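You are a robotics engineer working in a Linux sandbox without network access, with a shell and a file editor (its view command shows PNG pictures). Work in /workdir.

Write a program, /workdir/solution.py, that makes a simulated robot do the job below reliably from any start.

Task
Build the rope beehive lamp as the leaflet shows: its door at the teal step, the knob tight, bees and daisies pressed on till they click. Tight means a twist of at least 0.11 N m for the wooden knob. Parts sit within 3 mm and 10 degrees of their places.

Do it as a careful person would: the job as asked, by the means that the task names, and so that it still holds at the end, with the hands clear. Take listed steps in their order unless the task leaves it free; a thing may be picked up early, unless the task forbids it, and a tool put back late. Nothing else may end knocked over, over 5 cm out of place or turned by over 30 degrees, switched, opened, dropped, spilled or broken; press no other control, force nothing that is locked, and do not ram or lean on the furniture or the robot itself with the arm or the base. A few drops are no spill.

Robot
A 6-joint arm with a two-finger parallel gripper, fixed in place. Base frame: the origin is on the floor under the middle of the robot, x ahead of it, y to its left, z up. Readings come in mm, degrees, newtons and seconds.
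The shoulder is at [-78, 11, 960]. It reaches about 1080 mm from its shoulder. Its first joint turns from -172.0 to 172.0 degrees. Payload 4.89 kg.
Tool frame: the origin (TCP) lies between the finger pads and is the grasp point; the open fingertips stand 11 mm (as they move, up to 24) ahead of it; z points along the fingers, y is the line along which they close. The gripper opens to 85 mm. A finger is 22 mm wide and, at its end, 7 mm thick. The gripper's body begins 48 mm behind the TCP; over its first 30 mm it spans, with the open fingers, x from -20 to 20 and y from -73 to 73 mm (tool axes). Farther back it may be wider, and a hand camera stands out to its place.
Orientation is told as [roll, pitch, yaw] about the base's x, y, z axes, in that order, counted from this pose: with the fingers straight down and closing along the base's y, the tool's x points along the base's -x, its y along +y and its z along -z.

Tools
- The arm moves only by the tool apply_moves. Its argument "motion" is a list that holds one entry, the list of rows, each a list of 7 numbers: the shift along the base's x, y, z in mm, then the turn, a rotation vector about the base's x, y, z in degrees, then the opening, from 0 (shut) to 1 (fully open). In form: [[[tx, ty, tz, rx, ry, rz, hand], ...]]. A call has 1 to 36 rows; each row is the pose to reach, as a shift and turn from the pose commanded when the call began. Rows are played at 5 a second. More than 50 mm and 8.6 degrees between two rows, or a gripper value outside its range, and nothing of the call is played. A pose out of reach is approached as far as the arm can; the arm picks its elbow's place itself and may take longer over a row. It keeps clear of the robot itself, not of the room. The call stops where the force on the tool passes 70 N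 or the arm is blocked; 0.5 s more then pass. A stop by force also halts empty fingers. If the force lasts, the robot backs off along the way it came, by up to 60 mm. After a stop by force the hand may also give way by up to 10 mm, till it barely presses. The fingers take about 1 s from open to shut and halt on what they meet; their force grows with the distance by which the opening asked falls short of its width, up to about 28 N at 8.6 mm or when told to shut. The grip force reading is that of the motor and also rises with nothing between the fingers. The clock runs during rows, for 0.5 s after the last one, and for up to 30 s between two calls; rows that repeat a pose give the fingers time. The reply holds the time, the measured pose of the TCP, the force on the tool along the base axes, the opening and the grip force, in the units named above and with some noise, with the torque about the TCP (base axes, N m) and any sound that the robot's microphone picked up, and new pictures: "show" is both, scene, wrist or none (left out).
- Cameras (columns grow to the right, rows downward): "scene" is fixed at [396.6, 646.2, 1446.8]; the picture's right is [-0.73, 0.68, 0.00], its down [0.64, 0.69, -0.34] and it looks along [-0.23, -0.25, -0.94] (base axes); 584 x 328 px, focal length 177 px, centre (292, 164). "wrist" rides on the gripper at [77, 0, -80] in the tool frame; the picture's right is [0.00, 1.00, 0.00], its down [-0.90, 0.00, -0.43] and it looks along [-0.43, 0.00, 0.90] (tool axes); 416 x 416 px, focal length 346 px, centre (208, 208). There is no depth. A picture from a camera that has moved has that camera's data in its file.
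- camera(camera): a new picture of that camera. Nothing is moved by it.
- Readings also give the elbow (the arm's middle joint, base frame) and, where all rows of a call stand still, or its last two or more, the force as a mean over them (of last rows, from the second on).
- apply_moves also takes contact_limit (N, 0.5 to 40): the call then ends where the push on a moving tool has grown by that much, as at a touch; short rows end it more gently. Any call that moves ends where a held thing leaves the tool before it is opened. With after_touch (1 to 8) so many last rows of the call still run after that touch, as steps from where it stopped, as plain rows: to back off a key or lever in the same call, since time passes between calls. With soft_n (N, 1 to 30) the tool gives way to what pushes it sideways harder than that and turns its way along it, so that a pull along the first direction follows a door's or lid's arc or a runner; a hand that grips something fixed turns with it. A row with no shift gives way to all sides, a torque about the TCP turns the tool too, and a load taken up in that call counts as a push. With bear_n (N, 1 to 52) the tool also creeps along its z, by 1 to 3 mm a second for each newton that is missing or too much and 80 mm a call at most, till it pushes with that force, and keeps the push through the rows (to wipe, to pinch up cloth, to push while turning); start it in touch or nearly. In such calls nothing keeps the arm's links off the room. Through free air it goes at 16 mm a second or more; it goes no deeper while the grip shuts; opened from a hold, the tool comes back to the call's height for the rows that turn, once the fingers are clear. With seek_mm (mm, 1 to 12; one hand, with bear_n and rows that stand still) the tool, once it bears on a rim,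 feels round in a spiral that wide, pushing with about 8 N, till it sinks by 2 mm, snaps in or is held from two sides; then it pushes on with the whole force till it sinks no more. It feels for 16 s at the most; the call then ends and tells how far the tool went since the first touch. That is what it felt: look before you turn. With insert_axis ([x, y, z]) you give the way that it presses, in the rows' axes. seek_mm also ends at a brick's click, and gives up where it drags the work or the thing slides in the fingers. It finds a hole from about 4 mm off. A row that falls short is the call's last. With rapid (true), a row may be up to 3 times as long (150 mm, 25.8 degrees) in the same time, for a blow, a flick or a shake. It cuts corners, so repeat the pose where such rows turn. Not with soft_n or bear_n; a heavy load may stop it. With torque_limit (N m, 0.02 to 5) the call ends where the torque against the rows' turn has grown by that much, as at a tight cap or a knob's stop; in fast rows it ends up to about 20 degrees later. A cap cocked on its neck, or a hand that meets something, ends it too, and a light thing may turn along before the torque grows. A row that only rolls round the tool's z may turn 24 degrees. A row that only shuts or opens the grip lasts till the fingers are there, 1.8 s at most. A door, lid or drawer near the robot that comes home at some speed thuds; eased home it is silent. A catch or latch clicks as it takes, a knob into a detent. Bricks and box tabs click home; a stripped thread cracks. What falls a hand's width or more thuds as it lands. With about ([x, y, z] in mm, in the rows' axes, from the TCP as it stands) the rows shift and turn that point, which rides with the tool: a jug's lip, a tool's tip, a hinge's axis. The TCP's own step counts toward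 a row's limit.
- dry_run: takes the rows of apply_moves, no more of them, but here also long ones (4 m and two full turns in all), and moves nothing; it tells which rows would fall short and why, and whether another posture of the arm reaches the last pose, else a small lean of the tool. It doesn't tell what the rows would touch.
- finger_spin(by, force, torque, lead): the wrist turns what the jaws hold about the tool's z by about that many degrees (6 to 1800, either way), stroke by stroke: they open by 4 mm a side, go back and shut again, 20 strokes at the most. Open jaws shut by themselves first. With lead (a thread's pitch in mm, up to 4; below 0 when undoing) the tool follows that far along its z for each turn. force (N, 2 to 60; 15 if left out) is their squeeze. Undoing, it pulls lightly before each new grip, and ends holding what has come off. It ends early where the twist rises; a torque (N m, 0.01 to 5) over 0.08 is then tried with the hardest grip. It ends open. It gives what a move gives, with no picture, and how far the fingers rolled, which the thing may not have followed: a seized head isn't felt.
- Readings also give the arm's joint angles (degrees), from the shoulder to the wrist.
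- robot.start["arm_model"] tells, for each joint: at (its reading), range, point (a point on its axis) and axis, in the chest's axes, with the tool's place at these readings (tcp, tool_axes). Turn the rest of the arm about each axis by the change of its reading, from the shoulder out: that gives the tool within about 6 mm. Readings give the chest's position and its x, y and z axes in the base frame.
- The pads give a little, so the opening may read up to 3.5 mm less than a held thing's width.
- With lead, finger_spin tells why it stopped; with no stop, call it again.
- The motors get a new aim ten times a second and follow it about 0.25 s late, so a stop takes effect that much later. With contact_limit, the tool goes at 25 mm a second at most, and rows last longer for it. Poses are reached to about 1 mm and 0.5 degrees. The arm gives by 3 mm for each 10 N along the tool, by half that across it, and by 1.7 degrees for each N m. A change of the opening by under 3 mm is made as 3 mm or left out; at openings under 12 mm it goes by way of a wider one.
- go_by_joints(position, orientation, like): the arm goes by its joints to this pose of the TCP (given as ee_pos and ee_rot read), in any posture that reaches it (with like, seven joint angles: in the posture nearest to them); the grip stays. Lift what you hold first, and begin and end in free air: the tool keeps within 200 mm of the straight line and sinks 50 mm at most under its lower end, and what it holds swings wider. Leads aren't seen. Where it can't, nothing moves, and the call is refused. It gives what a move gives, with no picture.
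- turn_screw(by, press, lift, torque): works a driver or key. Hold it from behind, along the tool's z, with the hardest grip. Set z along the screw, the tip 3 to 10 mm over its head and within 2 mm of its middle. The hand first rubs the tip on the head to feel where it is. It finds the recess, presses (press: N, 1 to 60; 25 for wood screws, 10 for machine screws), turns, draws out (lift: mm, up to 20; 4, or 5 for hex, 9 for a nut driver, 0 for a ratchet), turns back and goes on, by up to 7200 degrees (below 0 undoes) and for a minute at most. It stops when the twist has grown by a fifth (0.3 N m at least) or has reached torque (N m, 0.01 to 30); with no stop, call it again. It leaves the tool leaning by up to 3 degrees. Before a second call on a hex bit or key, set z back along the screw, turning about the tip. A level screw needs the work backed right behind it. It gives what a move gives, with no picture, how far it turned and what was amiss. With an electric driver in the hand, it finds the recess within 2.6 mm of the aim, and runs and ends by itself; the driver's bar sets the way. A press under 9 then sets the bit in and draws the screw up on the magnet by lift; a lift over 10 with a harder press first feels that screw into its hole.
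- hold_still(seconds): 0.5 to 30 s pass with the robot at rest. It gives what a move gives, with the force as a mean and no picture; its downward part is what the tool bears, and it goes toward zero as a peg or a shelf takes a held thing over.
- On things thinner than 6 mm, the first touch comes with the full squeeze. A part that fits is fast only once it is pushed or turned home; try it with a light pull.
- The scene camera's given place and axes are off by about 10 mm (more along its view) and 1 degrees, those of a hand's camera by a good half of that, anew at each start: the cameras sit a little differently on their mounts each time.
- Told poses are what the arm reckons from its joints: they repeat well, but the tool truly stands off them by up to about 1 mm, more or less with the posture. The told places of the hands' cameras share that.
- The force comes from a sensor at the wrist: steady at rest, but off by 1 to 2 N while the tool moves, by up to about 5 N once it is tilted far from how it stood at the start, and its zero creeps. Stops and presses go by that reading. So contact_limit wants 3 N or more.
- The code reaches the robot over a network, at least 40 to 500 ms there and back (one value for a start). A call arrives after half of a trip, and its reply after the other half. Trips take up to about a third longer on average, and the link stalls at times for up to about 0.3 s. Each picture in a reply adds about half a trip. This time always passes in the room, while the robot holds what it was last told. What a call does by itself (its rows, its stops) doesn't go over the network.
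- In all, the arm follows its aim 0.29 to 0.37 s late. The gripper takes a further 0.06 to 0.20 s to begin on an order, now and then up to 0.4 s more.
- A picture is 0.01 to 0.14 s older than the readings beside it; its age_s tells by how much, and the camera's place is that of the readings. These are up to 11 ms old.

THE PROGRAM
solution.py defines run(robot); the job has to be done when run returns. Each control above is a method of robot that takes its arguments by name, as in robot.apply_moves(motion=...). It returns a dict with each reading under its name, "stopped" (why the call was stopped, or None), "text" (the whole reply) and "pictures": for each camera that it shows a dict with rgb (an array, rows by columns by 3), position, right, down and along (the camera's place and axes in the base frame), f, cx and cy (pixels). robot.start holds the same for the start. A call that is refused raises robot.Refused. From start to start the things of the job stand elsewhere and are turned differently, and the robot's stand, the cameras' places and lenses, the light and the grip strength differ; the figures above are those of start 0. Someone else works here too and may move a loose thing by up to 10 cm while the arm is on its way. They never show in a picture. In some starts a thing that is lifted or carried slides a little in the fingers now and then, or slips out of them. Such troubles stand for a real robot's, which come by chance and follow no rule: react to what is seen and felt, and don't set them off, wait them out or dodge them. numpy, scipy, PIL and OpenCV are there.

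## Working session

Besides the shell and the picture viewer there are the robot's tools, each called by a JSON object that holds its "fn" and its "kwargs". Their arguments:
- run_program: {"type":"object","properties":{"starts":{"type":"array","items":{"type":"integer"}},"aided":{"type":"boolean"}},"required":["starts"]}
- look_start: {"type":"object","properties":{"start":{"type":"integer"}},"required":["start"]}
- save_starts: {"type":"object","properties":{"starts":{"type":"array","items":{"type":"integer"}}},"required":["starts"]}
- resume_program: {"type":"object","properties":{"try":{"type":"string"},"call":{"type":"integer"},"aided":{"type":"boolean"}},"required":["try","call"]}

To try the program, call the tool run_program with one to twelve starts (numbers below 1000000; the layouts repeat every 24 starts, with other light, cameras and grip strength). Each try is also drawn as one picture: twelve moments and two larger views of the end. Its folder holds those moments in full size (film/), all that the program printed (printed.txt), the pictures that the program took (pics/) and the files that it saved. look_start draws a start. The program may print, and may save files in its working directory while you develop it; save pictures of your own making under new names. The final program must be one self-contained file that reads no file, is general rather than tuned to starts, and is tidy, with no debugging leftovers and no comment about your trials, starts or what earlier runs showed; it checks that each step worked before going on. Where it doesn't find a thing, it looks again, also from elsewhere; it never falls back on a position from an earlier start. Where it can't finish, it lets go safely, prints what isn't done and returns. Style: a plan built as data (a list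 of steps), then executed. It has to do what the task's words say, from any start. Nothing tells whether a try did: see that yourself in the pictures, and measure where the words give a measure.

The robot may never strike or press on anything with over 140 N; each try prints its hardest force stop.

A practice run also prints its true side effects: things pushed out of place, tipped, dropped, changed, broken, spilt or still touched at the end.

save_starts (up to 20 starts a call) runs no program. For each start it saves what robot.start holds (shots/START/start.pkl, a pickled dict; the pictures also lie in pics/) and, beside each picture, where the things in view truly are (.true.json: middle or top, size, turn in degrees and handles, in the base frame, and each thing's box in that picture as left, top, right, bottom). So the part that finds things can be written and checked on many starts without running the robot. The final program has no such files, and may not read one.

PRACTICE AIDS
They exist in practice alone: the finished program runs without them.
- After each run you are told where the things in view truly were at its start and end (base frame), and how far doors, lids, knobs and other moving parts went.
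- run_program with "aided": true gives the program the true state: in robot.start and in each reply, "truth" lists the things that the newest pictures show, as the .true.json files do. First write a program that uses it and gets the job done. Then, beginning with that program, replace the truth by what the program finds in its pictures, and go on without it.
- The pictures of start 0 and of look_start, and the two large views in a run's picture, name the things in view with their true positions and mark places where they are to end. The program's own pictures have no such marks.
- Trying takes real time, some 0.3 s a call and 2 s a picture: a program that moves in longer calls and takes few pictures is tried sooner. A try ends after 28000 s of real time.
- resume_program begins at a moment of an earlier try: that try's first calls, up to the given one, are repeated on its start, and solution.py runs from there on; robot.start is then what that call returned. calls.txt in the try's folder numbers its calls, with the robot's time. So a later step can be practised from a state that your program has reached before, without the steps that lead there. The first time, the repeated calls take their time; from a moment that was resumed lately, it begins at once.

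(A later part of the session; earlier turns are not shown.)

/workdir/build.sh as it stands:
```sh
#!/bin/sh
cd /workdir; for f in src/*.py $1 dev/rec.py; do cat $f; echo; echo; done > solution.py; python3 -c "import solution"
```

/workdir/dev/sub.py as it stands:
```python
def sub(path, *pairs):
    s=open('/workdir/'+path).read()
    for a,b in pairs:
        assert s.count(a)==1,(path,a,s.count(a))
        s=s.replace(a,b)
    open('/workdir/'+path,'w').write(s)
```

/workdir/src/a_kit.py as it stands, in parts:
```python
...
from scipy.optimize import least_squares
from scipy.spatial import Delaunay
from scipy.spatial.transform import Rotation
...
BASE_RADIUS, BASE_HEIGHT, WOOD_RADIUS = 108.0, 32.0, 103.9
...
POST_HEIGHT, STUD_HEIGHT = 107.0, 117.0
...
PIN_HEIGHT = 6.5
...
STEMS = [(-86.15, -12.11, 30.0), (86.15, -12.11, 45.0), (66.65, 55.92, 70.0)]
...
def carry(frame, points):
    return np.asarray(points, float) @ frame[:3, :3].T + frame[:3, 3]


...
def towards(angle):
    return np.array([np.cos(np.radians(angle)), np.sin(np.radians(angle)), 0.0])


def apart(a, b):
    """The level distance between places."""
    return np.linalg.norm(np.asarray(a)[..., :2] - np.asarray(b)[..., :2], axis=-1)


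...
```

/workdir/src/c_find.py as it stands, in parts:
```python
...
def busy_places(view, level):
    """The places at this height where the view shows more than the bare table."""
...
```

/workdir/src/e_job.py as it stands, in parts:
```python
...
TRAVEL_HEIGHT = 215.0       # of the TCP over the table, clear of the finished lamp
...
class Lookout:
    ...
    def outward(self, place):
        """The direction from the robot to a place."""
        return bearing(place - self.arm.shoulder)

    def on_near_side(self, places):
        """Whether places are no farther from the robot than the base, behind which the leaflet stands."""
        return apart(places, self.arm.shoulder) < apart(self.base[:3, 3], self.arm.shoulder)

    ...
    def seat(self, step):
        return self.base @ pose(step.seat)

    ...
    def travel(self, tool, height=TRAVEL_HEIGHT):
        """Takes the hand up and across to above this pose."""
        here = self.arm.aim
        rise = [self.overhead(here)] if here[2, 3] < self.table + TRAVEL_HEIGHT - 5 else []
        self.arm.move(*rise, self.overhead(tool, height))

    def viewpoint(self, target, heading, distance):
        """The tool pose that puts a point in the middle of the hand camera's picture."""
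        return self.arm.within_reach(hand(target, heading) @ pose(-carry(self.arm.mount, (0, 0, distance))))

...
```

```bash
cd /workdir && sed -n 1,420p src/e_job.py
```

```text
# ---------------------------------------------------------------- knowing the table

TRAVEL_HEIGHT = 215.0       # of the TCP over the table, clear of the finished lamp
SURVEY_HEIGHT = 300.0
SURVEY = [(230, 0), (230, 240), (60, 210), (40, -210), (230, -240), (60, -420), (230, -460), (230, 460), (60, 420),
          (360, 200), (360, -200), (60, 0)]     # from the base: towards the robot, and to its left
# Tool poses for the calibration: turn, lean, and the TCP's place from the base (ahead, left, up).
FAR_LOOKS = [(0, 0, -110, 90, 230), (0, 0, -110, -90, 230), (-50, 22, -170, 0, 190), (-100, 0, -20, 0, 220),
             (25, 22, -150, 0, 190), (80, 0, -60, 0, 220)]
NEAR_LOOKS = [(70, 0, -60, 0, 110), (-70, 0, -60, 0, 110)]


def body_of(kind):
    """Points on a cylinder round the part."""
    return turned([(kind.radius, 0), (kind.radius, kind.height)])


class Lookout:
    """Keeps track of the base and the loose parts, and takes the hand camera to them."""

    def __init__(self, robot):
        self.arm = Arm(robot)
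        self.base = None
        self.table = None       # its height
        self.ground = None      # the patch of it on which things were found
        self.loose = []
        self.done = []

    def outward(self, place):
        """The direction from the robot to a place."""
        return bearing(place - self.arm.shoulder)

    def on_near_side(self, places):
        """Whether places are no farther from the robot than the base, behind which the leaflet stands."""
        return apart(places, self.arm.shoulder) < apart(self.base[:3, 3], self.arm.shoulder)

    def on_ground(self, places):
        return places[(self.ground.find_simplex(places[:, :2]) >= 0) & self.on_near_side(places)]

    def seat(self, step):
        return self.base @ pose(step.seat)

    def lamp_pillars(self, post=True):
        """The lamp as it stands, as upright cylinders; the first is its base."""
        lamp = [(0, 0, BASE_RADIUS, 0), *[(x, y, 4, z + PIN_HEIGHT) for x, y, z in STEMS]]
        lamp += [(0, 0, 8.5, STUD_HEIGHT)] if post else []
        lamp += [(*step.seat[:2], step.kind.radius, step.seat[2] + step.kind.height) for step in self.done]
        tops = carry(self.base, [(x, y, top) for x, y, _, top in lamp])
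        return [(x, y, radius, top) for (x, y, top), (_, _, radius, _) in zip(tops, lamp)]

    def pillars(self, without=None, post=True):
        """The things on the table as upright cylinders."""
        return np.array(self.lamp_pillars(post) + [
            (*part.frame[:2, 3], part.kind.radius, part.frame[2, 3] + part.kind.height)
            for part in self.loose if part is not without])

    def fine_pillars(self, place):
        """The lamp, and the tops of the loose parts near a place as many thin cylinders."""
        tops = [carry(part.frame, FIGURES[part.kind].points[FIGURES[part.kind].normals[:, 2] > 0][::9])
                for part in self.loose if apart(part.frame[:3, 3], place) < 140 + part.kind.radius]
        return np.array(self.lamp_pillars() + [(x, y, 2, z + 1) for top in tops for x, y, z in top])

    def overhead(self, tool, height=TRAVEL_HEIGHT):
        return self.arm.within_reach(raised(tool, self.table + height - tool[2, 3]))

    def travel(self, tool, height=TRAVEL_HEIGHT):
        """Takes the hand up and across to above this pose."""
        here = self.arm.aim
        rise = [self.overhead(here)] if here[2, 3] < self.table + TRAVEL_HEIGHT - 5 else []
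        self.arm.move(*rise, self.overhead(tool, height))

    def viewpoint(self, target, heading, distance):
        """The tool pose that puts a point in the middle of the hand camera's picture."""
        return self.arm.within_reach(hand(target, heading) @ pose(-carry(self.arm.mount, (0, 0, distance))))

    def fly(self, tool):
        """Goes to a high pose, rising first and sinking last."""
        level = max(self.arm.aim[2, 3], tool[2, 3] + 80)
        self.arm.move(*[self.arm.within_reach(raised(end, level - end[2, 3])) for end in (self.arm.aim, tool)], tool)

    def seek_base(self):
        """Finds the base in any picture, swinging the arm round if need be, and confirms it from above."""
        arm = self.arm
        home = arm.aim
        for swing in (0, 30, -30, -60, 60, 90, -90):
            about = pose(arm.shoulder, (0, 0, swing)) @ pose(-arm.shoulder)
            if abs(arm.posture(home)[0] + swing) > 165:
                continue
            arm.move(home)
            arm.move(about @ home)
            for camera in ("scene", "wrist"):
                view = arm.look(camera)
                guess = find_base(view, np.arange(400, min(view.camera[2, 3], home[2, 3]) - 100, 20))
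                if guess is None or arm.posture(hand(guess[:3, 3], 0))[2] < -50:
                    continue
                self.fly(self.viewpoint(guess[:3, 3], self.outward(guess[:3, 3]), 380))
                base = find_base(arm.look(), guess[2, 3] + np.arange(-60, 61, 10))
                if base is not None:
                    return base
                self.fly(home)
        raise Trouble("the base is not to be seen")

    def measure_base(self):
        """Looks at the base from several sides to calibrate the hand camera and fix the table's height."""
        arm = self.arm
        for _ in range(3):
            base, mount, views = self.seek_base(), arm.mount, []
            ahead = self.outward(base[:3, 3])
            for looks in (FAR_LOOKS, NEAR_LOOKS):
                for turn, lean, *place in looks:
                    tool = arm.within_reach(flat(base[:3, 3], ahead + turn) @ hand(place, 0, lean))
                    arm.move(*[raised(end, 60) for end in (arm.aim, tool) if end[2, 3] < base[2, 3] + 150], tool)
                    views.append(arm.look())
                mount, base, miss = calibrate(views, mount, base)
                _say('calib', (inv(arm.mount) @ mount)[:3, 3], turn_of(inv(arm.mount) @ mount), base[:3, 3], yaw_of(base), miss)
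                if miss > 0.9:
                    break
            else:
                arm.mount, self.base, self.table = mount, base, base[2, 3] - BASE_HEIGHT
                _note(mount=mount, table=self.table)
                return
        raise Trouble("the views of the base do not agree")

    def track_base(self, view):
        """Brings the base's pose up to date from a picture; tells whether it was about where expected."""
        seats = [step.seat[:2] for step in self.done]
        outlines = BASE_OUTLINES + [outline for outline, centre in zip(SOCKET_OUTLINES + PEG_OUTLINES, SOCKETS + PEGS)
                                    if centre not in seats]
        for step in self.done:
            view.hide(carry(self.seat(step), body_of(step.kind)))
        base, share = max((fit(view, outlines, self.base @ flat((0, 0, 0), turn), reaches=(12, 8, 5, 3, 2))
                           for turn in (0, -5, 5)), key=lambda result: result[1])
        change = inv(self.base) @ base
        _say('  base', change[:3, 3], '%.2f' % yaw_of(change), '%.2f' % share)
        found = share > (0.5 if np.linalg.norm(change[:3, 3]) < 2 and abs(yaw_of(change)) < 1.5 else 0.7)
        if found:
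            self.base = flat(base[:3, 3], yaw_of(base))
        return found

    def refind_base(self):
        """Looks for the base from above, after it may have been moved."""
        middle = self.base[:3, 3]
        for turn, distance in ((0, 380), (-50, 400), (50, 400)):
            self.travel(self.viewpoint(middle, self.outward(middle) + turn, distance), distance - 80)
            view = self.arm.look()
            base = find_base(view, [middle[2]])
            if base is not None:
                _say('  refind', (inv(self.base) @ base)[:3, 3], '%.2f' % yaw_of(inv(self.base) @ base))
                self.base = base
                if self.track_base(view):
                    return
        raise Trouble("the base is not to be seen")

    def look_past(self, pillars):
        """A picture from the hand camera, with these things masked."""
        view = self.arm.look()
        for x, y, radius, top in pillars:
            view.hide(turned([(radius, self.table), (radius, top)], (x, y)))
        return view

    def scan(self):
        """Brings the list of loose parts up to date from a picture; gives those that it shows."""
        view = self.look_past(self.lamp_pillars())
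        seen = []
        for part in sorted(find_parts(view, self.table), key=lambda part: -part.merit):
            if all(gap(part.frame, other.frame) > 14 for other in seen):
                seen.append(part)
        missed = [part for part in self.loose if all(gap(part.frame, other.frame) > 14 for other in seen)]
        self.loose = seen + [part for part in missed if gap(part.frame, view.camera) > 200
                             or not view.sees(view.project(carry(part.frame, body_of(part.kind))), 15).all()]
        _say('  scan', ' '.join('%s %.2f' % (p.kind.name.split()[0], p.merit) for p in seen), '| lost', [p.kind.name for p in missed if p not in self.loose])
        return seen

    def survey_poses(self):
        distance = apart(self.base[:3, 3], self.arm.shoulder)
        for back, side in SURVEY:
            heading = self.outward(self.base[:3, 3]) + np.degrees(side / distance)
            yield hand(self.arm.shoulder + (distance - back) * towards(heading), heading)

    def survey(self, wanted):
        """Looks over the table till all these kinds of parts are listed."""
        for tool in self.survey_poses():
            self.travel(tool, SURVEY_HEIGHT)
            self.scan()
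            listed = [part.kind for part in self.loose]
            if all(listed.count(kind) >= wanted.count(kind) for kind in wanted):
                return

    def take_stock(self, wanted):
        self.measure_base()
        self.survey(wanted)
        places = [*carry(self.base, circle(BASE_RADIUS)), *[part.frame[:3, 3] for part in self.loose]]
        self.ground = Delaunay(np.array(places)[:, :2])

    def examine(self, kind, place):
        """Looks from three sides for a part that lies anyhow near a place. Gives it, or None."""
        past_lamp = 0.9 * (apart(place, self.base[:3, 3]) < 200) * towards(bearing(self.base[:3, 3] - place))
        heading = bearing(towards(self.outward(place)) + past_lamp)
        views = []
        for turn in (0, 50, -50):
            self.travel(self.viewpoint(place, heading + turn, 330), TRAVEL_HEIGHT + place[2] - self.table)
            views.append(self.arm.look())
        part = FIGURES[kind].locate(views, place)
        sunk = self.table - carry(part.frame, FIGURES[kind].points)[:, 2].min()
        part.frame = raised(part.frame, max(sunk + 0.5, 0))
        _say('examine', kind.name, place, '->', part.frame[:3, 3], 'tilt %.0f yaw %.0f sunk %.1f merit %.2f' % (tilt_of(part.frame), yaw_of(part.frame), sunk, part.merit))
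        _note(part=(kind.name, part.frame))
        others = [other.frame for other in self.loose] + [self.seat(step) for step in self.done]
        known = any(np.linalg.norm((frame - part.frame)[:3, 3]) < 9 for frame in others)
        return part if part.merit > (0.55 if kind.family == "coil" else 0.68) and sunk < 6 and not known else None

    def hunt(self, kind, near):
        """Looks for a part that is not on the list, first round a place and then all over the table."""
        tried = [part.frame[:3, 3] for part in self.loose]
        for tool in (self.viewpoint(near, self.outward(near), 330), *self.survey_poses()):
            self.travel(tool, SURVEY_HEIGHT)
            view = self.look_past([] if kind.family == "coil" else self.lamp_pillars()[5:])
            places = busy_places(view, self.table)
            for place in tried:
                places = places[apart(places, place) > 16]
            scores = FIGURES[kind].search(view, places)[0] if len(places) else np.zeros(0)
            _say('  hunt', [(places[i].round().tolist(), round(float(scores[i]), 2)) for i in peaks(places, scores, 0.3, 30, 4)])
            for index in peaks(places, scores, 0.42 if kind.family == "coil" else 0.55, 30, 2):
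                tried.append(places[index])
                part = self.examine(kind, places[index])
                if part:
                    return part
        return None


# ---------------------------------------------------------------- handling parts

CARRY_HEIGHT = 20.0
LEAN_RANGE = (-58.0, 15.0)  # near the table; the hand camera limits the second
ANY_WAY = np.arange(0, 360, 15.0)
GIRTHS = {LIGHT: (10, 28), KNOB: (11, 28), DAISY: (1.5, 37), BEE: (6, 32)}    # height and width, to grip when tipped


@dataclass
class Grip:
    """A part in the fingers."""
    kind: Kind
    frame: np.ndarray           # in the tool's frame
    gape: float
    seen: np.ndarray = None     # its pose in the tool's frame by the last picture alone


def grasp_of(kind, heading, lean):
    """The tool's pose in the frame of the part that it grips."""
    return hand((0, 0, kind.tips + 5), heading, lean) @ pose((0, 0, 5 - tip_reach(kind.width)))


def grasp_headings(kind):
    return ANY_WAY if kind in (LIGHT, DAISY, KNOB, TOP) else (0.0, 180.0)


def rope_grasps(kind):
    """Tool poses in a coil's frame that pinch its rope, clear of the spokes and the door."""
    for side in ANY_WAY if kind.radius > 45 else ():
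        if abs(wrap(side, 180)) > 40 and (kind is not DOOR or abs(wrap(side + 90)) > 38):
            spot = (kind.radius - ROPE_RADIUS) * towards(side) + (0, 0, ROPE_RADIUS)
            for lean in (0, 8, 16, 24):
                for turn in (90, -90):
                    yield pose(spot, -lean * towards(side - 90)) @ hand((0, 0, 0), side + turn) @ pose((0, 0, -19.5))


def tipped_grasps(part):
    """Tool poses that pinch a tipped part along the axis about which it has to be turned."""
    height, width = GIRTHS[part.kind]
    middle = carry(part.frame, (0, 0, height))
    room = middle[2] - carry(part.frame, FIGURES[part.kind].points)[:, 2].min() - 1
    for angle in (0, 180) if part.kind is BEE else range(0, 360, 10):
        axis = part.frame[:3, :3] @ towards(angle)
        slope = np.degrees(np.arcsin(axis[2]))
        for lean in (-15, 0, 8, 15) if abs(slope) < (30 if part.kind is BEE else 10) else ():
            tool = flat(middle, bearing(axis) - 90) @ pose(turn=(slope, 0, 0)) @ hand((0, 0, 0), 0, lean)
            depth = min(8, (room - 11 * abs(tool[2, 0])) / abs(tool[2, 2]))
            yield tool @ pose((0, 0, depth - tip_reach(width)))


def righting_lean(frame):
    """The tool's lean at which a part, with this pose in the tool's frame, stands upright."""
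    return wrap(np.degrees(np.arctan2(-frame[0, 2], -frame[2, 2])) + 20) - 20


def landing_of(held):
    """The tool's pose that sets the held part down at the origin as near upright as can be, and its lean."""
    if tilt_of(held.frame) > 145:
        return inv(held.frame), 0.0
    lean = float(np.clip(righting_lean(held.frame), *LEAN_RANGE))
    points = carry(hand((0, 0, 0), 0, lean) @ held.frame, FIGURES[held.kind].points)
    return hand(-np.r_[points.mean(0)[:2], points[:, 2].min()], 0, lean), lean


class Handler(Lookout):
    """Takes parts, carries them, and sets right those that lie badly."""

    held = None

    def cost(self, tool, points, pillars):
        """How awkward a pose is: out of reach, close to things, or with the camera towards the leaflet."""
        if not (self.arm.reaches(tool) and self.arm.reaches(raised(tool, 45))):
            return np.inf
        room = clearance(carry(tool, points), pillars)
        leaflet = self.base[:3, 3] + 220 * towards(self.outward(self.base[:3, 3]))
        distance = apart((tool @ self.arm.mount)[:3, 3], leaflet)
        return max(0, 8 - room) ** 2 + 0.02 * max(0, 500 - distance) + 0.01 * abs(self.arm.posture(tool)[1])

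    def close_on(self, tool, name, width, squeeze):
        """Feels its way down to a grasp and shuts the fingers."""
        arm = self.arm
        if arm.feel(tool, 5, 4):
            _say('  touch', (inv(tool) @ arm.tool)[:3, 3], arm.force)
            if np.linalg.norm((arm.tool - tool)[:3, 3]) > 2.5:
                raise Trouble(f"the fingers met something beside the {name}")
            arm.move(arm.aim @ pose((0, 0, -1)))
        arm.set_opening(squeeze)
        arm.dropped = False
        _say('  grip', arm.opening, arm.reply['finger_force'])
        if not max(width - 4, squeeze + 0.7) < arm.opening < width + 4:
            raise Trouble(f"the fingers missed the {name}")

    def let_go(self):
        self.arm.set_opening(min(self.held.gape, self.arm.opening + 10))
        self.held = None

    def detour(self, start, goal, pillars):
        """A place to pass through, so that the held part goes round other things rather than over them."""
        middle = (start + goal) / 2
        places = np.vstack([middle, self.on_ground(grid(middle, 200, 20))])
        costs = 0
        for end in (start, goal):
            paths = end + np.linspace(0, 1, 25)[:, None, None] * (places - end)
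            crossed = (beside(paths, pillars) < self.held.kind.radius + 12).sum(-1)
            costs += apart(places, end) * (1 + 4 * crossed.mean(0))
        return places[costs.argmin()]

    def route(self, start, via, goal):
        """Poses by way of a place; the hand has finished turning by the time it comes over the base."""
        places = np.vstack([np.linspace(a, b, int(apart(a, b) / 20) + 1, endpoint=False)
                            for a, b in ((start[:3, 3], via), (via, goal[:3, 3]))])
        outside = (apart(places, self.base[:3, 3]) > BASE_RADIUS).sum() or len(places)
        turning, route = self.arm.way(start, goal, 2), [start]
        for count, place in enumerate(places[1:], 1):
            tool = turning[int(min(count / outside, 1) * (len(turning) - 1))]
            tool = flat((0, 0, 0), self.outward(place) - self.outward(tool[:3, 3])) @ tool
            tool[:3, 3] = place
            route += self.arm.way(route[-1], tool, 30)
        return route + self.arm.way(route[-1], goal, 30)

    def carry_to(self, goal):
        """Carries the held part to a pose, no higher than the things on the way call for."""
        arm, start, pillars = self.arm, self.arm.aim, self.pillars()
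        route = self.route(start, self.detour(start[:3, 3], goal[:3, 3], pillars), goal)
        points = np.vstack([arm.hand_points(arm.opening), carry(self.held.frame, body_of(self.held.kind))])
        margin = np.clip(clearance(carry(goal, points), pillars) - 2, 6, 12)
        pillars = np.vstack([pillars, (0, 0, np.inf, self.table + CARRY_HEIGHT - margin)])
        levels = np.array([tool[2, 3] + lift_needed(carry(tool, points), pillars, margin) for tool in route])
        levels[[0, -1]] = np.maximum(levels[[0, -1]], (start[2, 3], goal[2, 3]))
        rows = np.arange(len(route))
        levels = (levels - 20 * np.maximum(abs(rows - rows[:, None]) - 1, 0)).max(1)
        _say('  carry', start[:3, 3], goal[:3, 3], '%.0f' % margin, (levels - self.table).round().astype(int).tolist())
        arm.move(*[arm.within_reach(raised(tool, level - tool[2, 3]), 3) for tool, level in zip(route, levels)], goal)

    def put_down(self):
        """Sets the held part down on a free spot; gives the spot."""
        arm, pillars = self.arm, self.pillars()
        landing, lean = landing_of(self.held)
        spots = self.on_ground(grid(np.r_[self.base[:2, 3], self.table], 600, 15))
        merits = (np.minimum(beside(spots, pillars).min(1) - self.held.kind.radius, 35)
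                  - 0.03 * apart(spots, arm.aim[:3, 3]))
        points = arm.hand_points(self.held.gape)
        choices = []
        for index in peaks(spots, merits, -np.inf, 30, 10):
            for yaw in ANY_WAY:
                tool = flat(spots[index], yaw) @ landing
                cost = self.cost(tool, points, pillars) - 3 * merits[index]
                cost += 0.02 * np.linalg.norm(turn_of(tool @ inv(arm.aim)))
                if lean < -20:
                    # A leaning hand keeps its wrist to one side, away from the lamp, the leaflet and the table.
                    wrist = arm.wrist(tool)
                    cost += 100 * abs(tool[:3, 2] @ towards(self.outward(wrist))) + 1000 * ~self.on_near_side(wrist)
                    cost += 5 * max(0, 230 - apart(wrist, self.base[:3, 3]))
                choices.append((cost, tool, spots[index]))
        cost, tool, spot = min(choices, key=lambda choice: choice[0])
        _say('put', spot, 'cost %.0f lean %.0f room %.0f' % (cost, lean, beside(spot, pillars).min() - self.held.kind.radius))
        erect = raised(tool, 25) @ pose(turn=(0, lean, 0))
        self.carry_to(raised(erect, 15 * (lean != 0)))
        arm.move(raised(tool, 20))
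        arm.feel(raised(tool, -8), 3.5, 2)
        _say('  down', (arm.tool - tool)[:3, 3], arm.force, arm.reply['joint angles'])
        arm.move(raised(arm.aim, 1))
        self.let_go()
        arm.move(arm.aim @ pose((0, 0, -35)), raised(erect, 50))
        return spot

    def relocate(self, part):
        """Takes a part however it lies and sets it on a free spot, upright or nearer to that. Gives the spot."""
        arm, kind = self.arm, part.kind
        self.loose = [other for other in self.loose if other is not part]
        if tilt_of(part.frame) < 40 or kind not in GIRTHS:
            ways = [(part.frame @ grasp_of(kind, heading, lean), kind.width, kind.gape, abs(lean))
                    for heading in grasp_headings(kind) for lean in (0, 8, -8)]
            ways += [(part.frame @ grasp, 2 * ROPE_RADIUS, 30, 220 - tilt_of(grasp)) for grasp in rope_grasps(kind)]
        else:
            width = GIRTHS[kind][1]
            leans = [(tool, righting_lean(inv(tool) @ part.frame)) for tool in tipped_grasps(part)]
            ways = [(tool, width, width + 12, abs(lean - np.clip(lean, *LEAN_RANGE))) for tool, lean in leans]
        pillars = self.fine_pillars(part.frame[:3, 3])
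        costs = [self.cost(tool, arm.hand_points(gape), pillars) + drawback for tool, _, gape, drawback in ways]
        if not ways or min(costs) == np.inf:
            raise Trouble(f"the {kind.name} is out of reach")
        tool, width, gape, _ = ways[np.argmin(costs)]
        _say('relocate', kind.name, 'cost %.0f' % min(costs), width, '%.0f' % _, tool[:3, 3], tool[:3, 2])
        self.travel(tool @ pose((0, 0, -40)))
        arm.set_opening(gape)
        arm.move(tool @ pose((0, 0, -40)))
        self.close_on(tool, kind.name, width, width - (2.5 if kind is LIGHT else 4.5))
        if arm.feel(raised(arm.aim, 6), 6, 2):
            raise Trouble(f"the {kind.name} is caught")
```

```bash
cd /workdir && sed -n 420,1100p src/e_job.py
```

```text
            raise Trouble(f"the {kind.name} is caught")
        self.held = Grip(kind, inv(tool) @ part.frame, gape)
        return self.put_down()

    def retrieve(self, kind, near):
        """Finds a part that went astray near a place, and sees to it that it stands on the table."""
        self.loose = [part for part in self.loose if part.kind is not kind or apart(part.frame[:3, 3], near) > 25]
        for _ in range(5):
            part = self.hunt(kind, np.r_[near[:2], self.table])
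            if part is None:
                return
            heights = carry(part.frame, circle(kind.radius))[:, 2] - self.table
            if tilt_of(part.frame) < 20 and heights.mean() < 4 and heights.max() < 8:
                return self.loose.append(Part(kind, flat(np.r_[part.frame[:2, 3], self.table], yaw_of(part.frame))))
            near = self.relocate(part)
        raise Trouble(f"the {kind.name} does not stand up")


# ---------------------------------------------------------------- building the lamp

SEARCH = [(0, 0), (1.3, 0), (-1.3, 0), (0, 1.3), (0, -1.3), (2.6, 0), (-2.6, 0), (4, 0), (-4, 0)]     # tool x, y
CRAMPED = 90.0              # the cost of a grasp beyond which the part is first moved to a free spot
ATTEMPTS = 6


def entry_of(step):
    """How far over its seat a part first meets the socket, pin or post."""
    if step.seat[:2] == (0, 0):
        return STUD_HEIGHT - step.seat[2]
    return SOCKET_DEPTH if step.kind is LIGHT else PIN_HEIGHT


def slide_of(step):
    """How far over its seat a coil must be let go, because the post would meet the gripper's palm."""
    if step.kind.family != "coil":
        return 0.0
    return max(0.0, STUD_HEIGHT + 3 - PALM_DEPTH - grasp_of(step.kind, 0, 0)[2, 3] - step.seat[2])


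def ways_to_fit(step):
    """The ways to hold a step's part: (lean, heading in its frame, headings allowed in the base's frame)."""
    kind = step.kind
    if kind is LIGHT:
        inward = bearing(-np.array(step.seat))
        return [(10, heading, inward + np.arange(-30, 31, 10)) for heading in ANY_WAY]
    if kind is KNOB:
        return [(0, heading, ANY_WAY) for heading in ANY_WAY]
    return [(lean, heading, heading + np.arange(kind.symmetry) * 360 / kind.symmetry)
            for heading in grasp_headings(kind) for lean in (0, 8, -8)]


class Builder(Handler):
    """Carries out the plan's steps."""

    def choose_grasp(self, step, part):
        """The cheapest way to grip a part and fit it: (its cost, cost of the grip alone, grasp, heading)."""
        kind = step.kind
        round_table, round_lamp = self.pillars(part), self.pillars(post=step.seat[:2] != (0, 0))
        open_hand, shut_hand = self.arm.hand_points(kind.gape), self.arm.hand_points(kind.width + 8)
        seat = raised(self.seat(step), slide_of(step))
        best, fitting = (np.inf, np.inf, None, None), {}
        for lean, heading, choices in ways_to_fit(step):
            grasp = grasp_of(kind, heading, lean)
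            taking = self.cost(part.frame @ grasp, open_hand, round_table) + abs(lean)
            for choice in choices if taking < best[0] else ():
                key = (lean, round(choice) % 360)
                if key not in fitting:
                    outward = bearing(step.seat) - choice if any(step.seat[:2]) else 180
                    fitting[key] = (self.cost(seat @ grasp_of(kind, choice, lean), shut_hand, round_lamp)
                                    + 0.1 * abs(wrap(outward - 180)))
                if taking + fitting[key] < best[0]:
                    best = (taking + fitting[key], taking, grasp, choice)
        return best

    def spot(self, step):
        """Goes over the handiest loose part for this step and finds it afresh."""
        for _ in range(5):
            if all(part.kind is not step.kind for part in self.loose):
                self.survey([step.kind])
            parts = [part for part in self.loose if part.kind is step.kind]
            if not parts:
                break
            part = min(parts, key=lambda part: self.choose_grasp(step, part)[0]
                       + 0.02 * gap(part.frame, self.seat(step)))
            self.travel(hand(part.frame[:3, 3], self.outward(part.frame[:3, 3])) @ pose((30, 0, 0)))
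            seen = [other for other in self.scan() if other.kind is step.kind]
            if seen:
                return min(seen, key=lambda other: gap(other.frame, part.frame))
            self.loose = [other for other in self.loose if other is not part]
        raise Trouble(f"no {step.kind.name} is to be seen")

    def take(self, step):
        """Finds a part for this step and grips it."""
        kind, arm = step.kind, self.arm
        part = self.spot(step)
        _, cost, grasp, heading = self.choose_grasp(step, part)
        if cost > CRAMPED:
            self.retrieve(kind, self.relocate(part))
            part = self.spot(step)
            _, cost, grasp, heading = self.choose_grasp(step, part)
        if grasp is None:
            raise Trouble(f"the {kind.name} is out of reach")
        _say('take', step.name, part.frame[:3, 3], '%.0f' % yaw_of(part.frame), 'cost %.1f' % cost, 'lean %.0f' % (180 - tilt_of(grasp)), heading)
        self.travel(part.frame @ grasp)
        arm.set_opening(kind.gape)
        arm.move(raised(part.frame @ grasp, kind.height + 10))
        frame, share = fit(arm.look(), OUTLINES[kind.family], part.frame)
        _say('  refit', (inv(part.frame) @ frame)[:3, 3], '%.2f' % yaw_of(inv(part.frame) @ frame), '%.2f' % share)
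        if share < 0.55:
            raise Trouble(f"the {kind.name} is not where it was")
        part.frame = flat(frame[:3, 3], yaw_of(frame if kind.symmetry else part.frame))
        self.close_on(part.frame @ grasp, kind.name, kind.width, kind.squeeze)
        view = arm.look()
        centred = pose(-arm.tool[:3, 1] * (inv(arm.tool) @ part.frame)[1, 3]) @ part.frame
        frame, share = fit(view, close_outlines(kind), centred, (1, 0.5, 0.01, 0.01, 0.01, 10), (5, 3, 2))
        _say('  gripped', (inv(arm.tool) @ part.frame)[:3, 3], (inv(arm.tool) @ frame)[:3, 3], '%.2f' % yaw_of(inv(part.frame) @ frame), '%.2f' % share)
        if share < 0.3:
            raise Trouble(f"the fingers missed the {kind.name}")
        self.loose.remove(part)
        frame = flat(frame[:3, 3], yaw_of(frame if kind.symmetry else part.frame))
        spare = heading - yaw_of(grasp @ inv(hand((0, 0, 0), 0)))
        self.held = Grip(kind, inv(arm.tool) @ frame @ flat((0, 0, 0), -spare), kind.gape)
        self.held.seen = self.in_hand(view)[0]

    def over_seat(self, step, height, offset=(0, 0)):
        """The tool pose that puts the held part this high over its seat."""
        return pose((*offset, height)) @ self.seat(step) @ inv(self.held.frame)

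    def height_over_seat(self, step):
        return (inv(self.seat(step)) @ self.arm.tool @ self.held.frame)[2, 3]

    def in_hand(self, view):
        """The held part's pose in the tool's frame by this picture, and the share that confirms it."""
        held = self.held
        before = held.frame if held.seen is None else held.seen
        slack = (5, 5, 5, 5, 5, 8 if held.kind.symmetry else 0.01)
        frame, share = fit(view, close_outlines(held.kind), view.tool @ before, slack, (12, 8, 5, 3, 2, 2))
        return inv(view.tool) @ frame, share

    def sight(self):
        """Measures the held part and the base in one picture; tells whether the base is where expected."""
        held, kind, view = self.held, self.held.kind, self.arm.look()
        seen, share = self.in_hand(view)
        slide = seen @ inv(held.seen)
        _say('  held', (seen - held.seen)[:3, 3], turn_of(slide), '%.2f' % share, self.arm.opening)
        _note(held=held.frame, seen=held.seen, kind=kind.name)
        if share < 0.45:
            raise Trouble(f"the {kind.name} has shifted in the fingers")
        now, before = (view.project(carry(view.tool @ frame, (0, 0, kind.height / 2))) for frame in (seen, held.seen))
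        _say('    shift %.1f px' % apart(now, before))
        if apart(now, before) > 2.5 or np.linalg.norm(turn_of(slide)) > 5:
            held.frame, held.seen = slide @ held.frame, seen
        frame = view.tool @ held.frame
        if kind.family == "coil":
            rope = turned([(ROPE_RADIUS + 2, 2), (ROPE_RADIUS + 2, 14)], (kind.radius - ROPE_RADIUS, 0))
            for angle in ANY_WAY:
                view.hide(carry(frame @ flat((0, 0, 0), angle), rope))
            for half in ((kind.radius, 6), (12, 12)):
                view.hide(carry(frame, np.vstack([oblong(*half, z) for z in (0, COIL_HEIGHT)])))
        else:
            view.hide(carry(frame, body_of(kind)))
        return self.track_base(view)

    def line_up(self, step):
        """Brings the held part over its seat, following the base if that has been moved."""
        for _ in range(3):
            self.carry_to(self.over_seat(step, entry_of(step) + 12))
            if self.sight():
                return
            self.refind_base()
        raise Trouble("the base is not where it was")

    def touch_down(self, step, offset=(0, 0)):
        """Lowers the held part till it bears on something; gives its height over the seat."""
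        arm, entry, floor = self.arm, entry_of(step), slide_of(step)
        offset = arm.aim[:2, :2] @ offset
        if self.height_over_seat(step) < entry + 2:
            arm.move(raised(arm.aim, entry + 3 - self.height_over_seat(step)), pace=10)
        arm.move(self.over_seat(step, entry + 3, offset))
        if entry - floor < 25 or not arm.feel(self.over_seat(step, floor + 5, offset), 5, 3):
            arm.feel(self.over_seat(step, floor or -2.5, offset), 4, 1)
        _say('  lower', offset, (inv(self.seat(step)) @ arm.tool @ self.held.frame)[:3, 3], arm.force)
        return self.height_over_seat(step)

    def set_in(self, step):
        """Lowers a part into its socket or down the post, feeling for the way in."""
        for offset in SEARCH:
            if self.touch_down(step, offset) < slide_of(step) + 2.8:
                return self.let_go()
        raise Trouble(f"the {step.kind.name} does not go onto its seat")

    def press_on(self, step):
        """Finds the pin with the part's hole and presses till it clicks."""
        arm = self.arm
        arm.set_opening(0)
        arm.sounds = ""
        for _ in range(3):
            if self.touch_down(step) > 2.5:
                arm.play([arm.aim] * 5, bear_n=14, seek_mm=3.5)
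                _say('  seek', (inv(self.seat(step)) @ arm.tool @ self.held.frame)[:3, 3], arm.force, arm.sounds)
            for _ in range(8):
                if "snap" in arm.sounds or not -3 < self.height_over_seat(step) < 4.5:
                    break
                arm.play([raised(arm.aim, -1.5)] * 3)
                _say('  press', '%.2f' % self.height_over_seat(step), arm.force, arm.sounds)
            if "snap" in arm.sounds:
                return self.let_go()
            arm.move(raised(arm.aim, entry_of(step) + 12 - self.height_over_seat(step)), pace=5)
            self.line_up(step)
        raise Trouble(f"the {step.kind.name} does not click")

    def screw_on(self, step):
        """Starts the knob on its thread, runs it down and tightens it."""
        arm = self.arm
        arm.set_opening(0)
        for offset in SEARCH:
            if self.touch_down(step, offset) < entry_of(step) + 1.5:
                arm.play([arm.aim @ pose(turn=(0, 0, angle)) for angle in (0, 0, 5, 10, 15, 20)], bear_n=5)
                self.held.frame = self.held.frame @ flat((0, 0, 0), 20)
                if arm.feel(raised(arm.aim, 5), 3.5, 1):
                    break
        else:
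            raise Trouble("the knob does not catch on its thread")
        _knob = self.held.frame
        self.held = None
        for _ in range(8):
            stopped = arm.spin(by=900, lead=THREAD_PITCH, torque=0.05, force=20)["stopped"]
            _say('  spin', (inv(self.base) @ arm.tool @ _knob)[:3, 3], stopped)
            if stopped and self.tighten():
                return
        raise Trouble("the knob does not come tight")

    def tighten(self):
        """Turns the knob on in small steps; tells whether the twist rose well past the one called for."""
        arm = self.arm
        arm.move(arm.aim @ pose(turn=(0, 0, -40)))
        zero = arm.twist()
        arm.set_opening(0)
        tight = False
        for stroke in range(24):
            arm.play([raised(arm.aim, -2.5 if stroke == 12 else 0) @ pose(turn=(0, 0, 3))] * 3)
            _say('  twist', arm.reply['wrist_torque'][2], zero, arm.force)
            tight = arm.reply["wrist_torque"][2] - zero > 1.5 * KNOB_TORQUE and arm.twist() - zero > 1.4 * KNOB_TORQUE
            if tight:
                break
        arm.set_opening(KNOB.gape)
        return tight

    def sits(self, step, frame):
        """Whether a part with this pose is in the step's seat."""
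        miss = inv(self.seat(step)) @ frame
        turn = wrap(yaw_of(miss), 360 / step.kind.symmetry) if step.kind.symmetry else 0
        return np.linalg.norm(miss[:3, 3]) < 3.5 and max(tilt_of(miss), abs(turn)) < 10

    def is_seated(self, step):
        """Whether three pictures from above show the step's part in its seat."""
        part = self.examine(step.kind, self.seat(step)[:3, 3])
        return part is not None and self.sits(step, part.frame)

    def inspect(self, step):
        """Draws the hand away and checks in a picture that the part sits in its place."""
        arm, kind = self.arm, step.kind
        arm.move(arm.within_reach(raised(arm.aim, max(kind.height, entry_of(step) - slide_of(step)) + 12)))
        view = arm.look()
        frame, share = fit(view, OUTLINES[kind.family], self.seat(step), (0.5, 0.5, 10, 1, 1, 10))
        _say('  inspect', (inv(self.seat(step)) @ frame)[:3, 3], turn_of(inv(self.seat(step)) @ frame), '%.2f' % share)
        if share < 0.5 or not self.sits(step, frame):
            self.refind_base()
            if not self.is_seated(step):
                raise Trouble(f"the {kind.name} is not in its seat")

    def withdraw(self):
        """Sets down what the fingers still hold and raises the hand; gives the place that it left."""
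        arm = self.arm
        place = arm.tool[:3, 3]
        try:
            if self.held is not None and not arm.dropped:
                place = self.put_down()
        finally:
            self.held = None
            arm.set_opening(max(arm.opening + 9, 26))
            arm.move(arm.aim @ pose((0, 0, -25)), self.overhead(arm.aim))
        return place

    def complete(self, step):
        """Performs a step; after trouble it retrieves the part and begins anew."""
        for attempt in range(ATTEMPTS):
            try:
                if attempt:
                    place = self.withdraw()
                    self.refind_base()
                    if step.action == "set_in" and apart(place, self.seat(step)[:3, 3]) < 25 and self.is_seated(step):
                        break
                    self.retrieve(step.kind, place)
                self.take(step)
                self.line_up(step)
                getattr(self, step.action)(step)
                self.inspect(step)
                break
            except Trouble as trouble:
                _say('TROUBLE', step.name, trouble)
                print(f"{step.name}: {trouble}")
        else:
            raise Trouble(f"the {step.name} could not be fitted")
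        self.done.append(step)


def run(robot):
    builder = Builder(robot)
    try:
        builder.take_stock([step.kind for step in PLAN])
        for step in PLAN:
            builder.complete(step)
        builder.travel(next(builder.survey_poses()), SURVEY_HEIGHT)
        print("The lamp is built.")
    except Trouble as trouble:
        print(f"Stopped: {trouble}. Not done:", ", ".join(step.name for step in PLAN if step not in builder.done))
        if builder.table is not None:
            with suppress(Trouble):
                builder.withdraw()
```

```bash
cd /workdir && cat dev/x4.py; cat dev/rec.py; cat dev/sum.py; cat dev/lib.py; cat dev/t22.py; ls runs; nproc
```

```text
# practice of the recovery: the hand itself tips or lets fall a part, then the normal recovery has to deal with it
_PLANS = {0: {"rear tea light": ("base",), "door coil (layer 1)": ("onto",), "wide coil (layer 3)": ("edge",), "knob": ("tip",), "bee on the short stem": ("tip",), "bee on the middle stem": ("base",)},
          1: {"front tea light": ("fall",), "left daisy": ("base",), "right daisy": ("fall",), "door coil (layer 2)": ("coil",), "top coil (layer 7)": ("edge",), "knob": ("fall",), "bee on the short stem": ("fall",), "bee on the tall stem": ("fall",)}}
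_line_up = Builder.line_up
_todo = {}
def _spoil(self, step):
    if not _todo: _todo.update(_PLANS[int(self.base[1, 3] > 300)], keep=1)
    how = _todo.pop(step.name, None)
    if how is None:
        return _line_up(self, step)
    arm = self.arm; how = how[0]
    _say('SPOIL', step.name, how)
    if how in ("tip", "flip"):
        # tell the hand that the part is tipped, so that 'righting' it turns it over
        true = self.held.frame
        if step.kind is BEE:
            self.put_down(); part = self.spot(step)
            g = min((part.frame @ hand((0, 0, 8), h, 15) @ pose((0, 0, 3.5 - tip_reach(32))) for h in (90, 270)), key=lambda g: self.cost(g, arm.hand_points(44), self.pillars(part)))
            self.travel(g); arm.set_opening(44); arm.move(g @ pose((0, 0, -35))); self.close_on(g, 'bee', 32, 28)
            self.loose.remove(part); true = inv(g) @ part.frame; self.held = Grip(BEE, true, 44)
        mid = carry(true, FIGURES[step.kind].middle)
        self.held.frame = pose(mid, (0, -110, 0)) @ pose(-mid) @ true
        if righting_lean(self.held.frame) > 0: self.held.frame = pose(mid, (0, 110, 0)) @ pose(-mid) @ true
        self.put_down()
    else:
        if how == "onto":
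            other = min((p for p in self.loose if p.kind in (KNOB, BEE)), key=lambda p: gap(p.frame, arm.tool))
            to = other.frame[:3, 3] + (step.kind.radius - 8) * towards(bearing((arm.tool - other.frame)[:3, 3])) + (0, 0, other.kind.height + 12)
        if how == "base":
            to = carry(self.base, (0, 85, 14)) if apart(carry(self.base, (0, 85, 0)), arm.shoulder) < apart(self.base[:3, 3], arm.shoulder) else carry(self.base, (-20, -92, 16))
        if how == "coil":
            other = min((p for p in self.loose if p.kind.family == "coil"), key=lambda p: gap(p.frame, arm.tool))
            to = other.frame[:3, 3] + (other.kind.radius + 25) * towards(bearing((arm.tool - other.frame)[:3, 3])) + (0, 0, 30)
        if how == "edge":
            to = carry(self.base, (0, -108 - step.kind.radius * .35, 22))
        if how == "fall":
            to = (arm.aim @ self.held.frame)[:3, 3] + (0, 0, 45)
            self.carry_to(pose(to - (arm.aim @ self.held.frame)[:3, 3]) @ arm.aim); arm.move(arm.aim @ pose(turn=(20, -30, 0)))
        else: self.carry_to(pose(to - (arm.aim @ self.held.frame)[:3, 3]) @ arm.aim)
        self.let_go()
    arm.dropped = True
    raise Trouble("spoiled on purpose")
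Builder.line_up = _spoil


# ---- development only: recorder
import pickle as _pk
_LOG = []
class _Rec:
    def __init__(s, r):
        s._r = r; s.start = r.start; s.Refused = r.Refused; _LOG.append(('start', {}, dict(r.start)))
    def __getattr__(s, n):
        def f(**k):
            r = getattr(s._r, n)(**k); _LOG.append((n, k, dict(r))); return r
        return f
def _say(*a):
    _LOG.append(('say', {}, ' '.join(str(x) for x in a)))
def _note(**k):
    _LOG.append(('note', {}, k))
_run = run
def run(robot):
    np.set_printoptions(precision=2, suppress=True, linewidth=160)
    try:
        _run(_Rec(robot))
    finally:
        _pk.dump(_LOG, open('log.pkl', 'wb'))
import sys; sys.path.insert(0,'/workdir/dev')
from lib import *
import os
for d in sorted(glob.glob('/workdir/runs/'+sys.argv[1]+'*'),key=lambda d:int(d.split('start')[-1])):
    L=pickle.load(open(d+'/log.pkl','rb')); says=[r for n,k,r in L if n=='say']; step=''
    print('==',os.path.basename(d),[s for s in says if s.startswith('calib')][-1][:110])
    for s in says:
        w=s.split()
        if w[0]=='take': step=' '.join(w[1:4])
        flag = w[0] in('TROUBLE','refind','seek','draw') or (w[0]=='shift' and float(w[1])>2.5) or (w[0]=='lower' and not s.split('[')[1].replace('-','').replace(' ','').startswith('0.0.]')) or (w[0]=='base' and float(w[-1])<.75) or (w[0]=='scan' and not s.endswith('[]'))
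        if flag: print('   ',step[:14],'|',(s.strip() if w[0]!='scan' else s[s.index('| lost'):])[:130])
import pickle,glob,sys,numpy as np,cv2
np.set_printoptions(precision=2,suppress=True,linewidth=160)
import types
S=types.ModuleType('S'); sys.modules['S']=S
exec(compile(''.join(open(f).read() for f in sorted(glob.glob('/workdir/src/*.py'))),'src','exec'),S.__dict__)
globals().update({k:v for k,v in S.__dict__.items() if not k.startswith('__')})
def rundir(k): return sorted(glob.glob('/workdir/runs/*'+k+'*'))[-1]
def log(k): return pickle.load(open(rundir(k)+'/log.pkl','rb'))
def toolof(r): return pose(r['ee_pos'])@pose(turn=Rotation.from_euler('xyz',r['ee_rot'],degrees=True).as_rotvec(degrees=True))@hand((0,0,0),0)
def sheet(ims,n=4,size=416,path='/workdir/m.png'):
    ims=[cv2.resize(np.ascontiguousarray(i[:,:,::-1]).clip(0,255).astype(np.uint8),(size,size*i.shape[0]//i.shape[1]),interpolation=cv2.INTER_AREA if size<i.shape[1] else cv2.INTER_CUBIC) for i in ims]
    ims+=[ims[0]*0]*(-len(ims)%n); cv2.imwrite(path,np.vstack([np.hstack(ims[i:i+n]) for i in range(0,len(ims),n)]))
def pics(L):
    out=[];last=None
    for i,(n,k,r) in enumerate(L):
        if n!='say' and 'ee_pos' in r: last=r
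        if n=='camera': out.append(dict(i=i,pic=r['pictures'][k['camera']],cam=k['camera'],tool=toolof(last),opening=last['opening'],truth=r.get('truth'),after=L[i+1][2] if i+1<len(L) and L[i+1][0]=='say' else ''))
    return out
def draw(view,outlines,frame,box=None,S=4,reach=2):
    if box is None:
        c=view.project(frame[:3,3]+[0,0,10]).round().astype(int); box=(c[0]-55,c[1]-55,110)
    x,y,w=box; x=int(np.clip(x,0,view.size[0]-w)); y=int(np.clip(y,0,view.size[1]-w))
    crop=view.rgb[y:y+w,x:x+w]; im=cv2.resize((crop*min(2,230/np.percentile(crop,99))).clip(0,255).astype(np.uint8),None,fx=S,fy=S,interpolation=cv2.INTER_CUBIC)
    for o in outlines:
        for p in trace(view,o,frame)[1]: cv2.circle(im,tuple((((p-[x,y]+.5)*S-.5)*16).astype(int)),14,(255,0,0),-1,cv2.LINE_AA,4)
    return im

def told_mount(s): return inv(toolof(s))@camera_of(s['pictures']['wrist'])
KINDS = {'battery tea light': LIGHT, 'wooden daisy': DAISY, 'resin bee': BEE, 'wooden knob': KNOB, **{k.name.replace(' ', ' rope '): k for k in COILS}}
def pics(L):
    out=[];last=None
    for i,(n,k,r) in enumerate(L):
        if n not in('say','note') and 'ee_pos' in r: last=r
        if n=='camera':
            nxt=[r2 for n2,k2,r2 in L[i+1:i+2] if n2=='say']
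            out.append(dict(i=i,pic=r['pictures'][k['camera']],cam=k['camera'],tool=toolof(last),opening=last['opening'],truth=r.get('truth'),after=nxt[0] if nxt else ''))
    return out
def mount_of(L): return [r['mount'] for n,k,r in L if n=='note' and 'mount' in r][0]
import sys,time; sys.path.insert(0,'/workdir/dev')
from lib import *
from t20 import over
def examined(key):
    L=log(key); M=mount_of(L); P=pics(L); out=[]
    for j,p in enumerate(P):
        if p['after'].startswith('examine'):
            w=p['after']; name=w[8:w.index('[')].strip(); place=np.array([float(x) for x in w[w.index('[')+1:w.index(']')].split()])
            kind=[k for k in FIGURES if k.name==name][0]
            V=[View(q['pic'],q['tool'],M,q['opening']) for q in P[j-2:j+1]]
            ts=[t for t in p['truth'] if KINDS.get(t['name']) is kind]
            out.append((kind,place,V,min(ts,key=lambda t:apart(t['centre'],place)) if ts else None,w))
    return out
def show(v,part):
    F=FIGURES[part.kind]; mid=carry(part.frame,F.middle); c=v.project(mid).round().astype(int); w=int(max(60,part.kind.radius*2.8)); S_=300/w
    x,y=np.clip(c-w//2,0,416-w); crop=v.rgb[y:y+w,x:x+w]; im=cv2.resize((crop*min(2,235/np.percentile(crop,99.5))).clip(0,255).astype(np.uint8),(300,300),interpolation=cv2.INTER_CUBIC)
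    pat=F.pattern(part.frame,v.camera[:3,3],1.5); im2=im.copy()
    for q,cl in zip(((v.project(pat.points)-[x,y]+.5)*S_-.5).round().astype(int),pat.colours): cv2.circle(im2,tuple(q),3,tuple(float(a) for a in np.clip(cl*170,0,255)),-1)
    return [im,im2]
if __name__=='__main__':
    ims=[]
    for kind,place,V,t,w in examined(sys.argv[1])[slice(*map(int,sys.argv[2:4]))]:
        part=FIGURES[kind].locate(V,place)
        print(kind.name,'%.2f'%part.merit,carry(part.frame,[0,0,kind.height/2])-t['centre'] if t else None,'tilt %.0f/%d'%(tilt_of(part.frame),t['tilt'] if t else -1),'yaw %.0f/%d'%(yaw_of(part.frame),t['yaw'] if t else -1))
        for v in V[:2]: ims+=show(v,part)
    sheet(ims,4,300)
002_start1
004_start0
005_start0
006_start0
007_start0
008_start0
009_start0
010_start0
011_start1
011_start2
011_start3
011_start4
012_start1
012_start2
013_start2
014_start1
014_start2
014_start3
014_start4
014_start5
014_start6
015_start2
015_start4
016_start2
017_start0
017_start3
2
```

```bash
cd /workdir && cat dev/sub.py && python3 - <<'EOF'
import sys; sys.path.insert(0,'dev')
from sub import sub
sub('src/a_kit.py',("from scipy.spatial import Delaunay","from scipy.spatial import ConvexHull"))
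sub('src/e_job.py',
('''    def on_near_side(self, places):
        """Whether places are no farther from the robot than the base, behind which the leaflet stands."""
        return apart(places, self.arm.shoulder) < apart(self.base[:3, 3], self.arm.shoulder)

    def on_ground(self, places):
        return places[(self.ground.find_simplex(places[:, :2]) >= 0) & self.on_near_side(places)]
''','''    def past_base(self, places):
        """How much farther from the robot places are than the base, behind which the leaflet stands."""
        return apart(places, self.arm.shoulder) - apart(self.base[:3, 3], self.arm.shoulder)

    def on_ground(self, places, margin=0.0):
        """Those places that lie on the known patch of the table and this side of the leaflet."""
        outside = (places[:, :2] @ self.ground[:, :2].T + self.ground[:, 2]).max(1)
        return places[np.maximum(outside, self.past_base(places)) < margin]
'''),
('''        self.ground = None      # the patch of it on which things were found''','''        self.ground = None      # the edges of the patch of it on which things were found'''),
('''        self.ground = Delaunay(np.array(places)[:, :2])''','''        self.ground = ConvexHull(np.array(places)[:, :2]).equations'''),
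('''1000 * ~self.on_near_side(wrist)''','''1000 * (self.past_base(wrist) > 0)'''),
('''    def lamp_pillars(self, post=True):
        """The lamp as it stands, as upright cylinders; the first is its base."""
        lamp = [(0, 0, BASE_RADIUS, 0), *[(x, y, 4, z + PIN_HEIGHT) for x, y, z in STEMS]]
        lamp += [(0, 0, 8.5, STUD_HEIGHT)] if post else []
        lamp += [(*step.seat[:2], step.kind.radius, step.seat[2] + step.kind.height) for step in self.done]
        tops = carry(self.base, [(x, y, top) for x, y, _, top in lamp])
        return [(x, y, radius, top) for (x, y, top), (_, _, radius, _) in zip(tops, lamp)]
''','''    def fitted_pillars(self):
        """The parts that have been fitted, as upright cylinders."""
        return [pillar_of(step.kind, self.seat(step)) for step in self.done]

    def lamp_pillars(self, post=True):
        """The lamp as it stands, as upright cylinders."""
        tops = [((0, 0, 0), BASE_RADIUS), *[((x, y, z + PIN_HEIGHT), 4) for x, y, z in STEMS]]
        tops += [((0, 0, STUD_HEIGHT), 8.5)] if post else []
        return [np.insert(carry(self.base, top), 2, radius) for top, radius in tops] + self.fitted_pillars()
'''),
('''        return np.array(self.lamp_pillars(post) + [
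            (*part.frame[:2, 3], part.kind.radius, part.frame[2, 3] + part.kind.height)
            for part in self.loose if part is not without])
''','''        return np.array(self.lamp_pillars(post)
                        + [pillar_of(part.kind, part.frame) for part in self.loose if part is not without])
'''),
('''class Lookout:''','''def pillar_of(kind, frame):
    """The upright cylinder round a standing part, as (x, y, radius, top)."""
    return (*frame[:2, 3], kind.radius, frame[2, 3] + kind.height)


class Lookout:'''),
('''        for turn in (0, 50, -50):
            self.travel(self.viewpoint(place, heading + turn, 330), TRAVEL_HEIGHT + place[2] - self.table)
''','''        for turn in (0, 50, -50):
            tool = self.viewpoint(place, heading + turn, 330)
            tool[:3, 3] -= max(0, self.past_base(tool[:3, 3]) - 60) * towards(self.outward(place))
            self.travel(tool, TRAVEL_HEIGHT + place[2] - self.table)
'''),
("else 0.68) and sunk","else 0.72) and sunk"),
('''self.lamp_pillars()[5:])
            places = busy_places(view, self.table)
''','''self.fitted_pillars())
            places = self.on_ground(busy_places(view, self.table), 150)
'''),
('''0.42 if kind.family == "coil" else 0.55, 30, 2)''','''0.48 if kind.family == "coil" else 0.62, 30, 2)'''),
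("ATTEMPTS = 6","ATTEMPTS = 5"),
)
EOF
./build.sh && echo ok
```

```text
def sub(path, *pairs):
    s=open('/workdir/'+path).read()
    for a,b in pairs:
        assert s.count(a)==1,(path,a,s.count(a))
        s=s.replace(a,b)
    open('/workdir/'+path,'w').write(s)
ok
```

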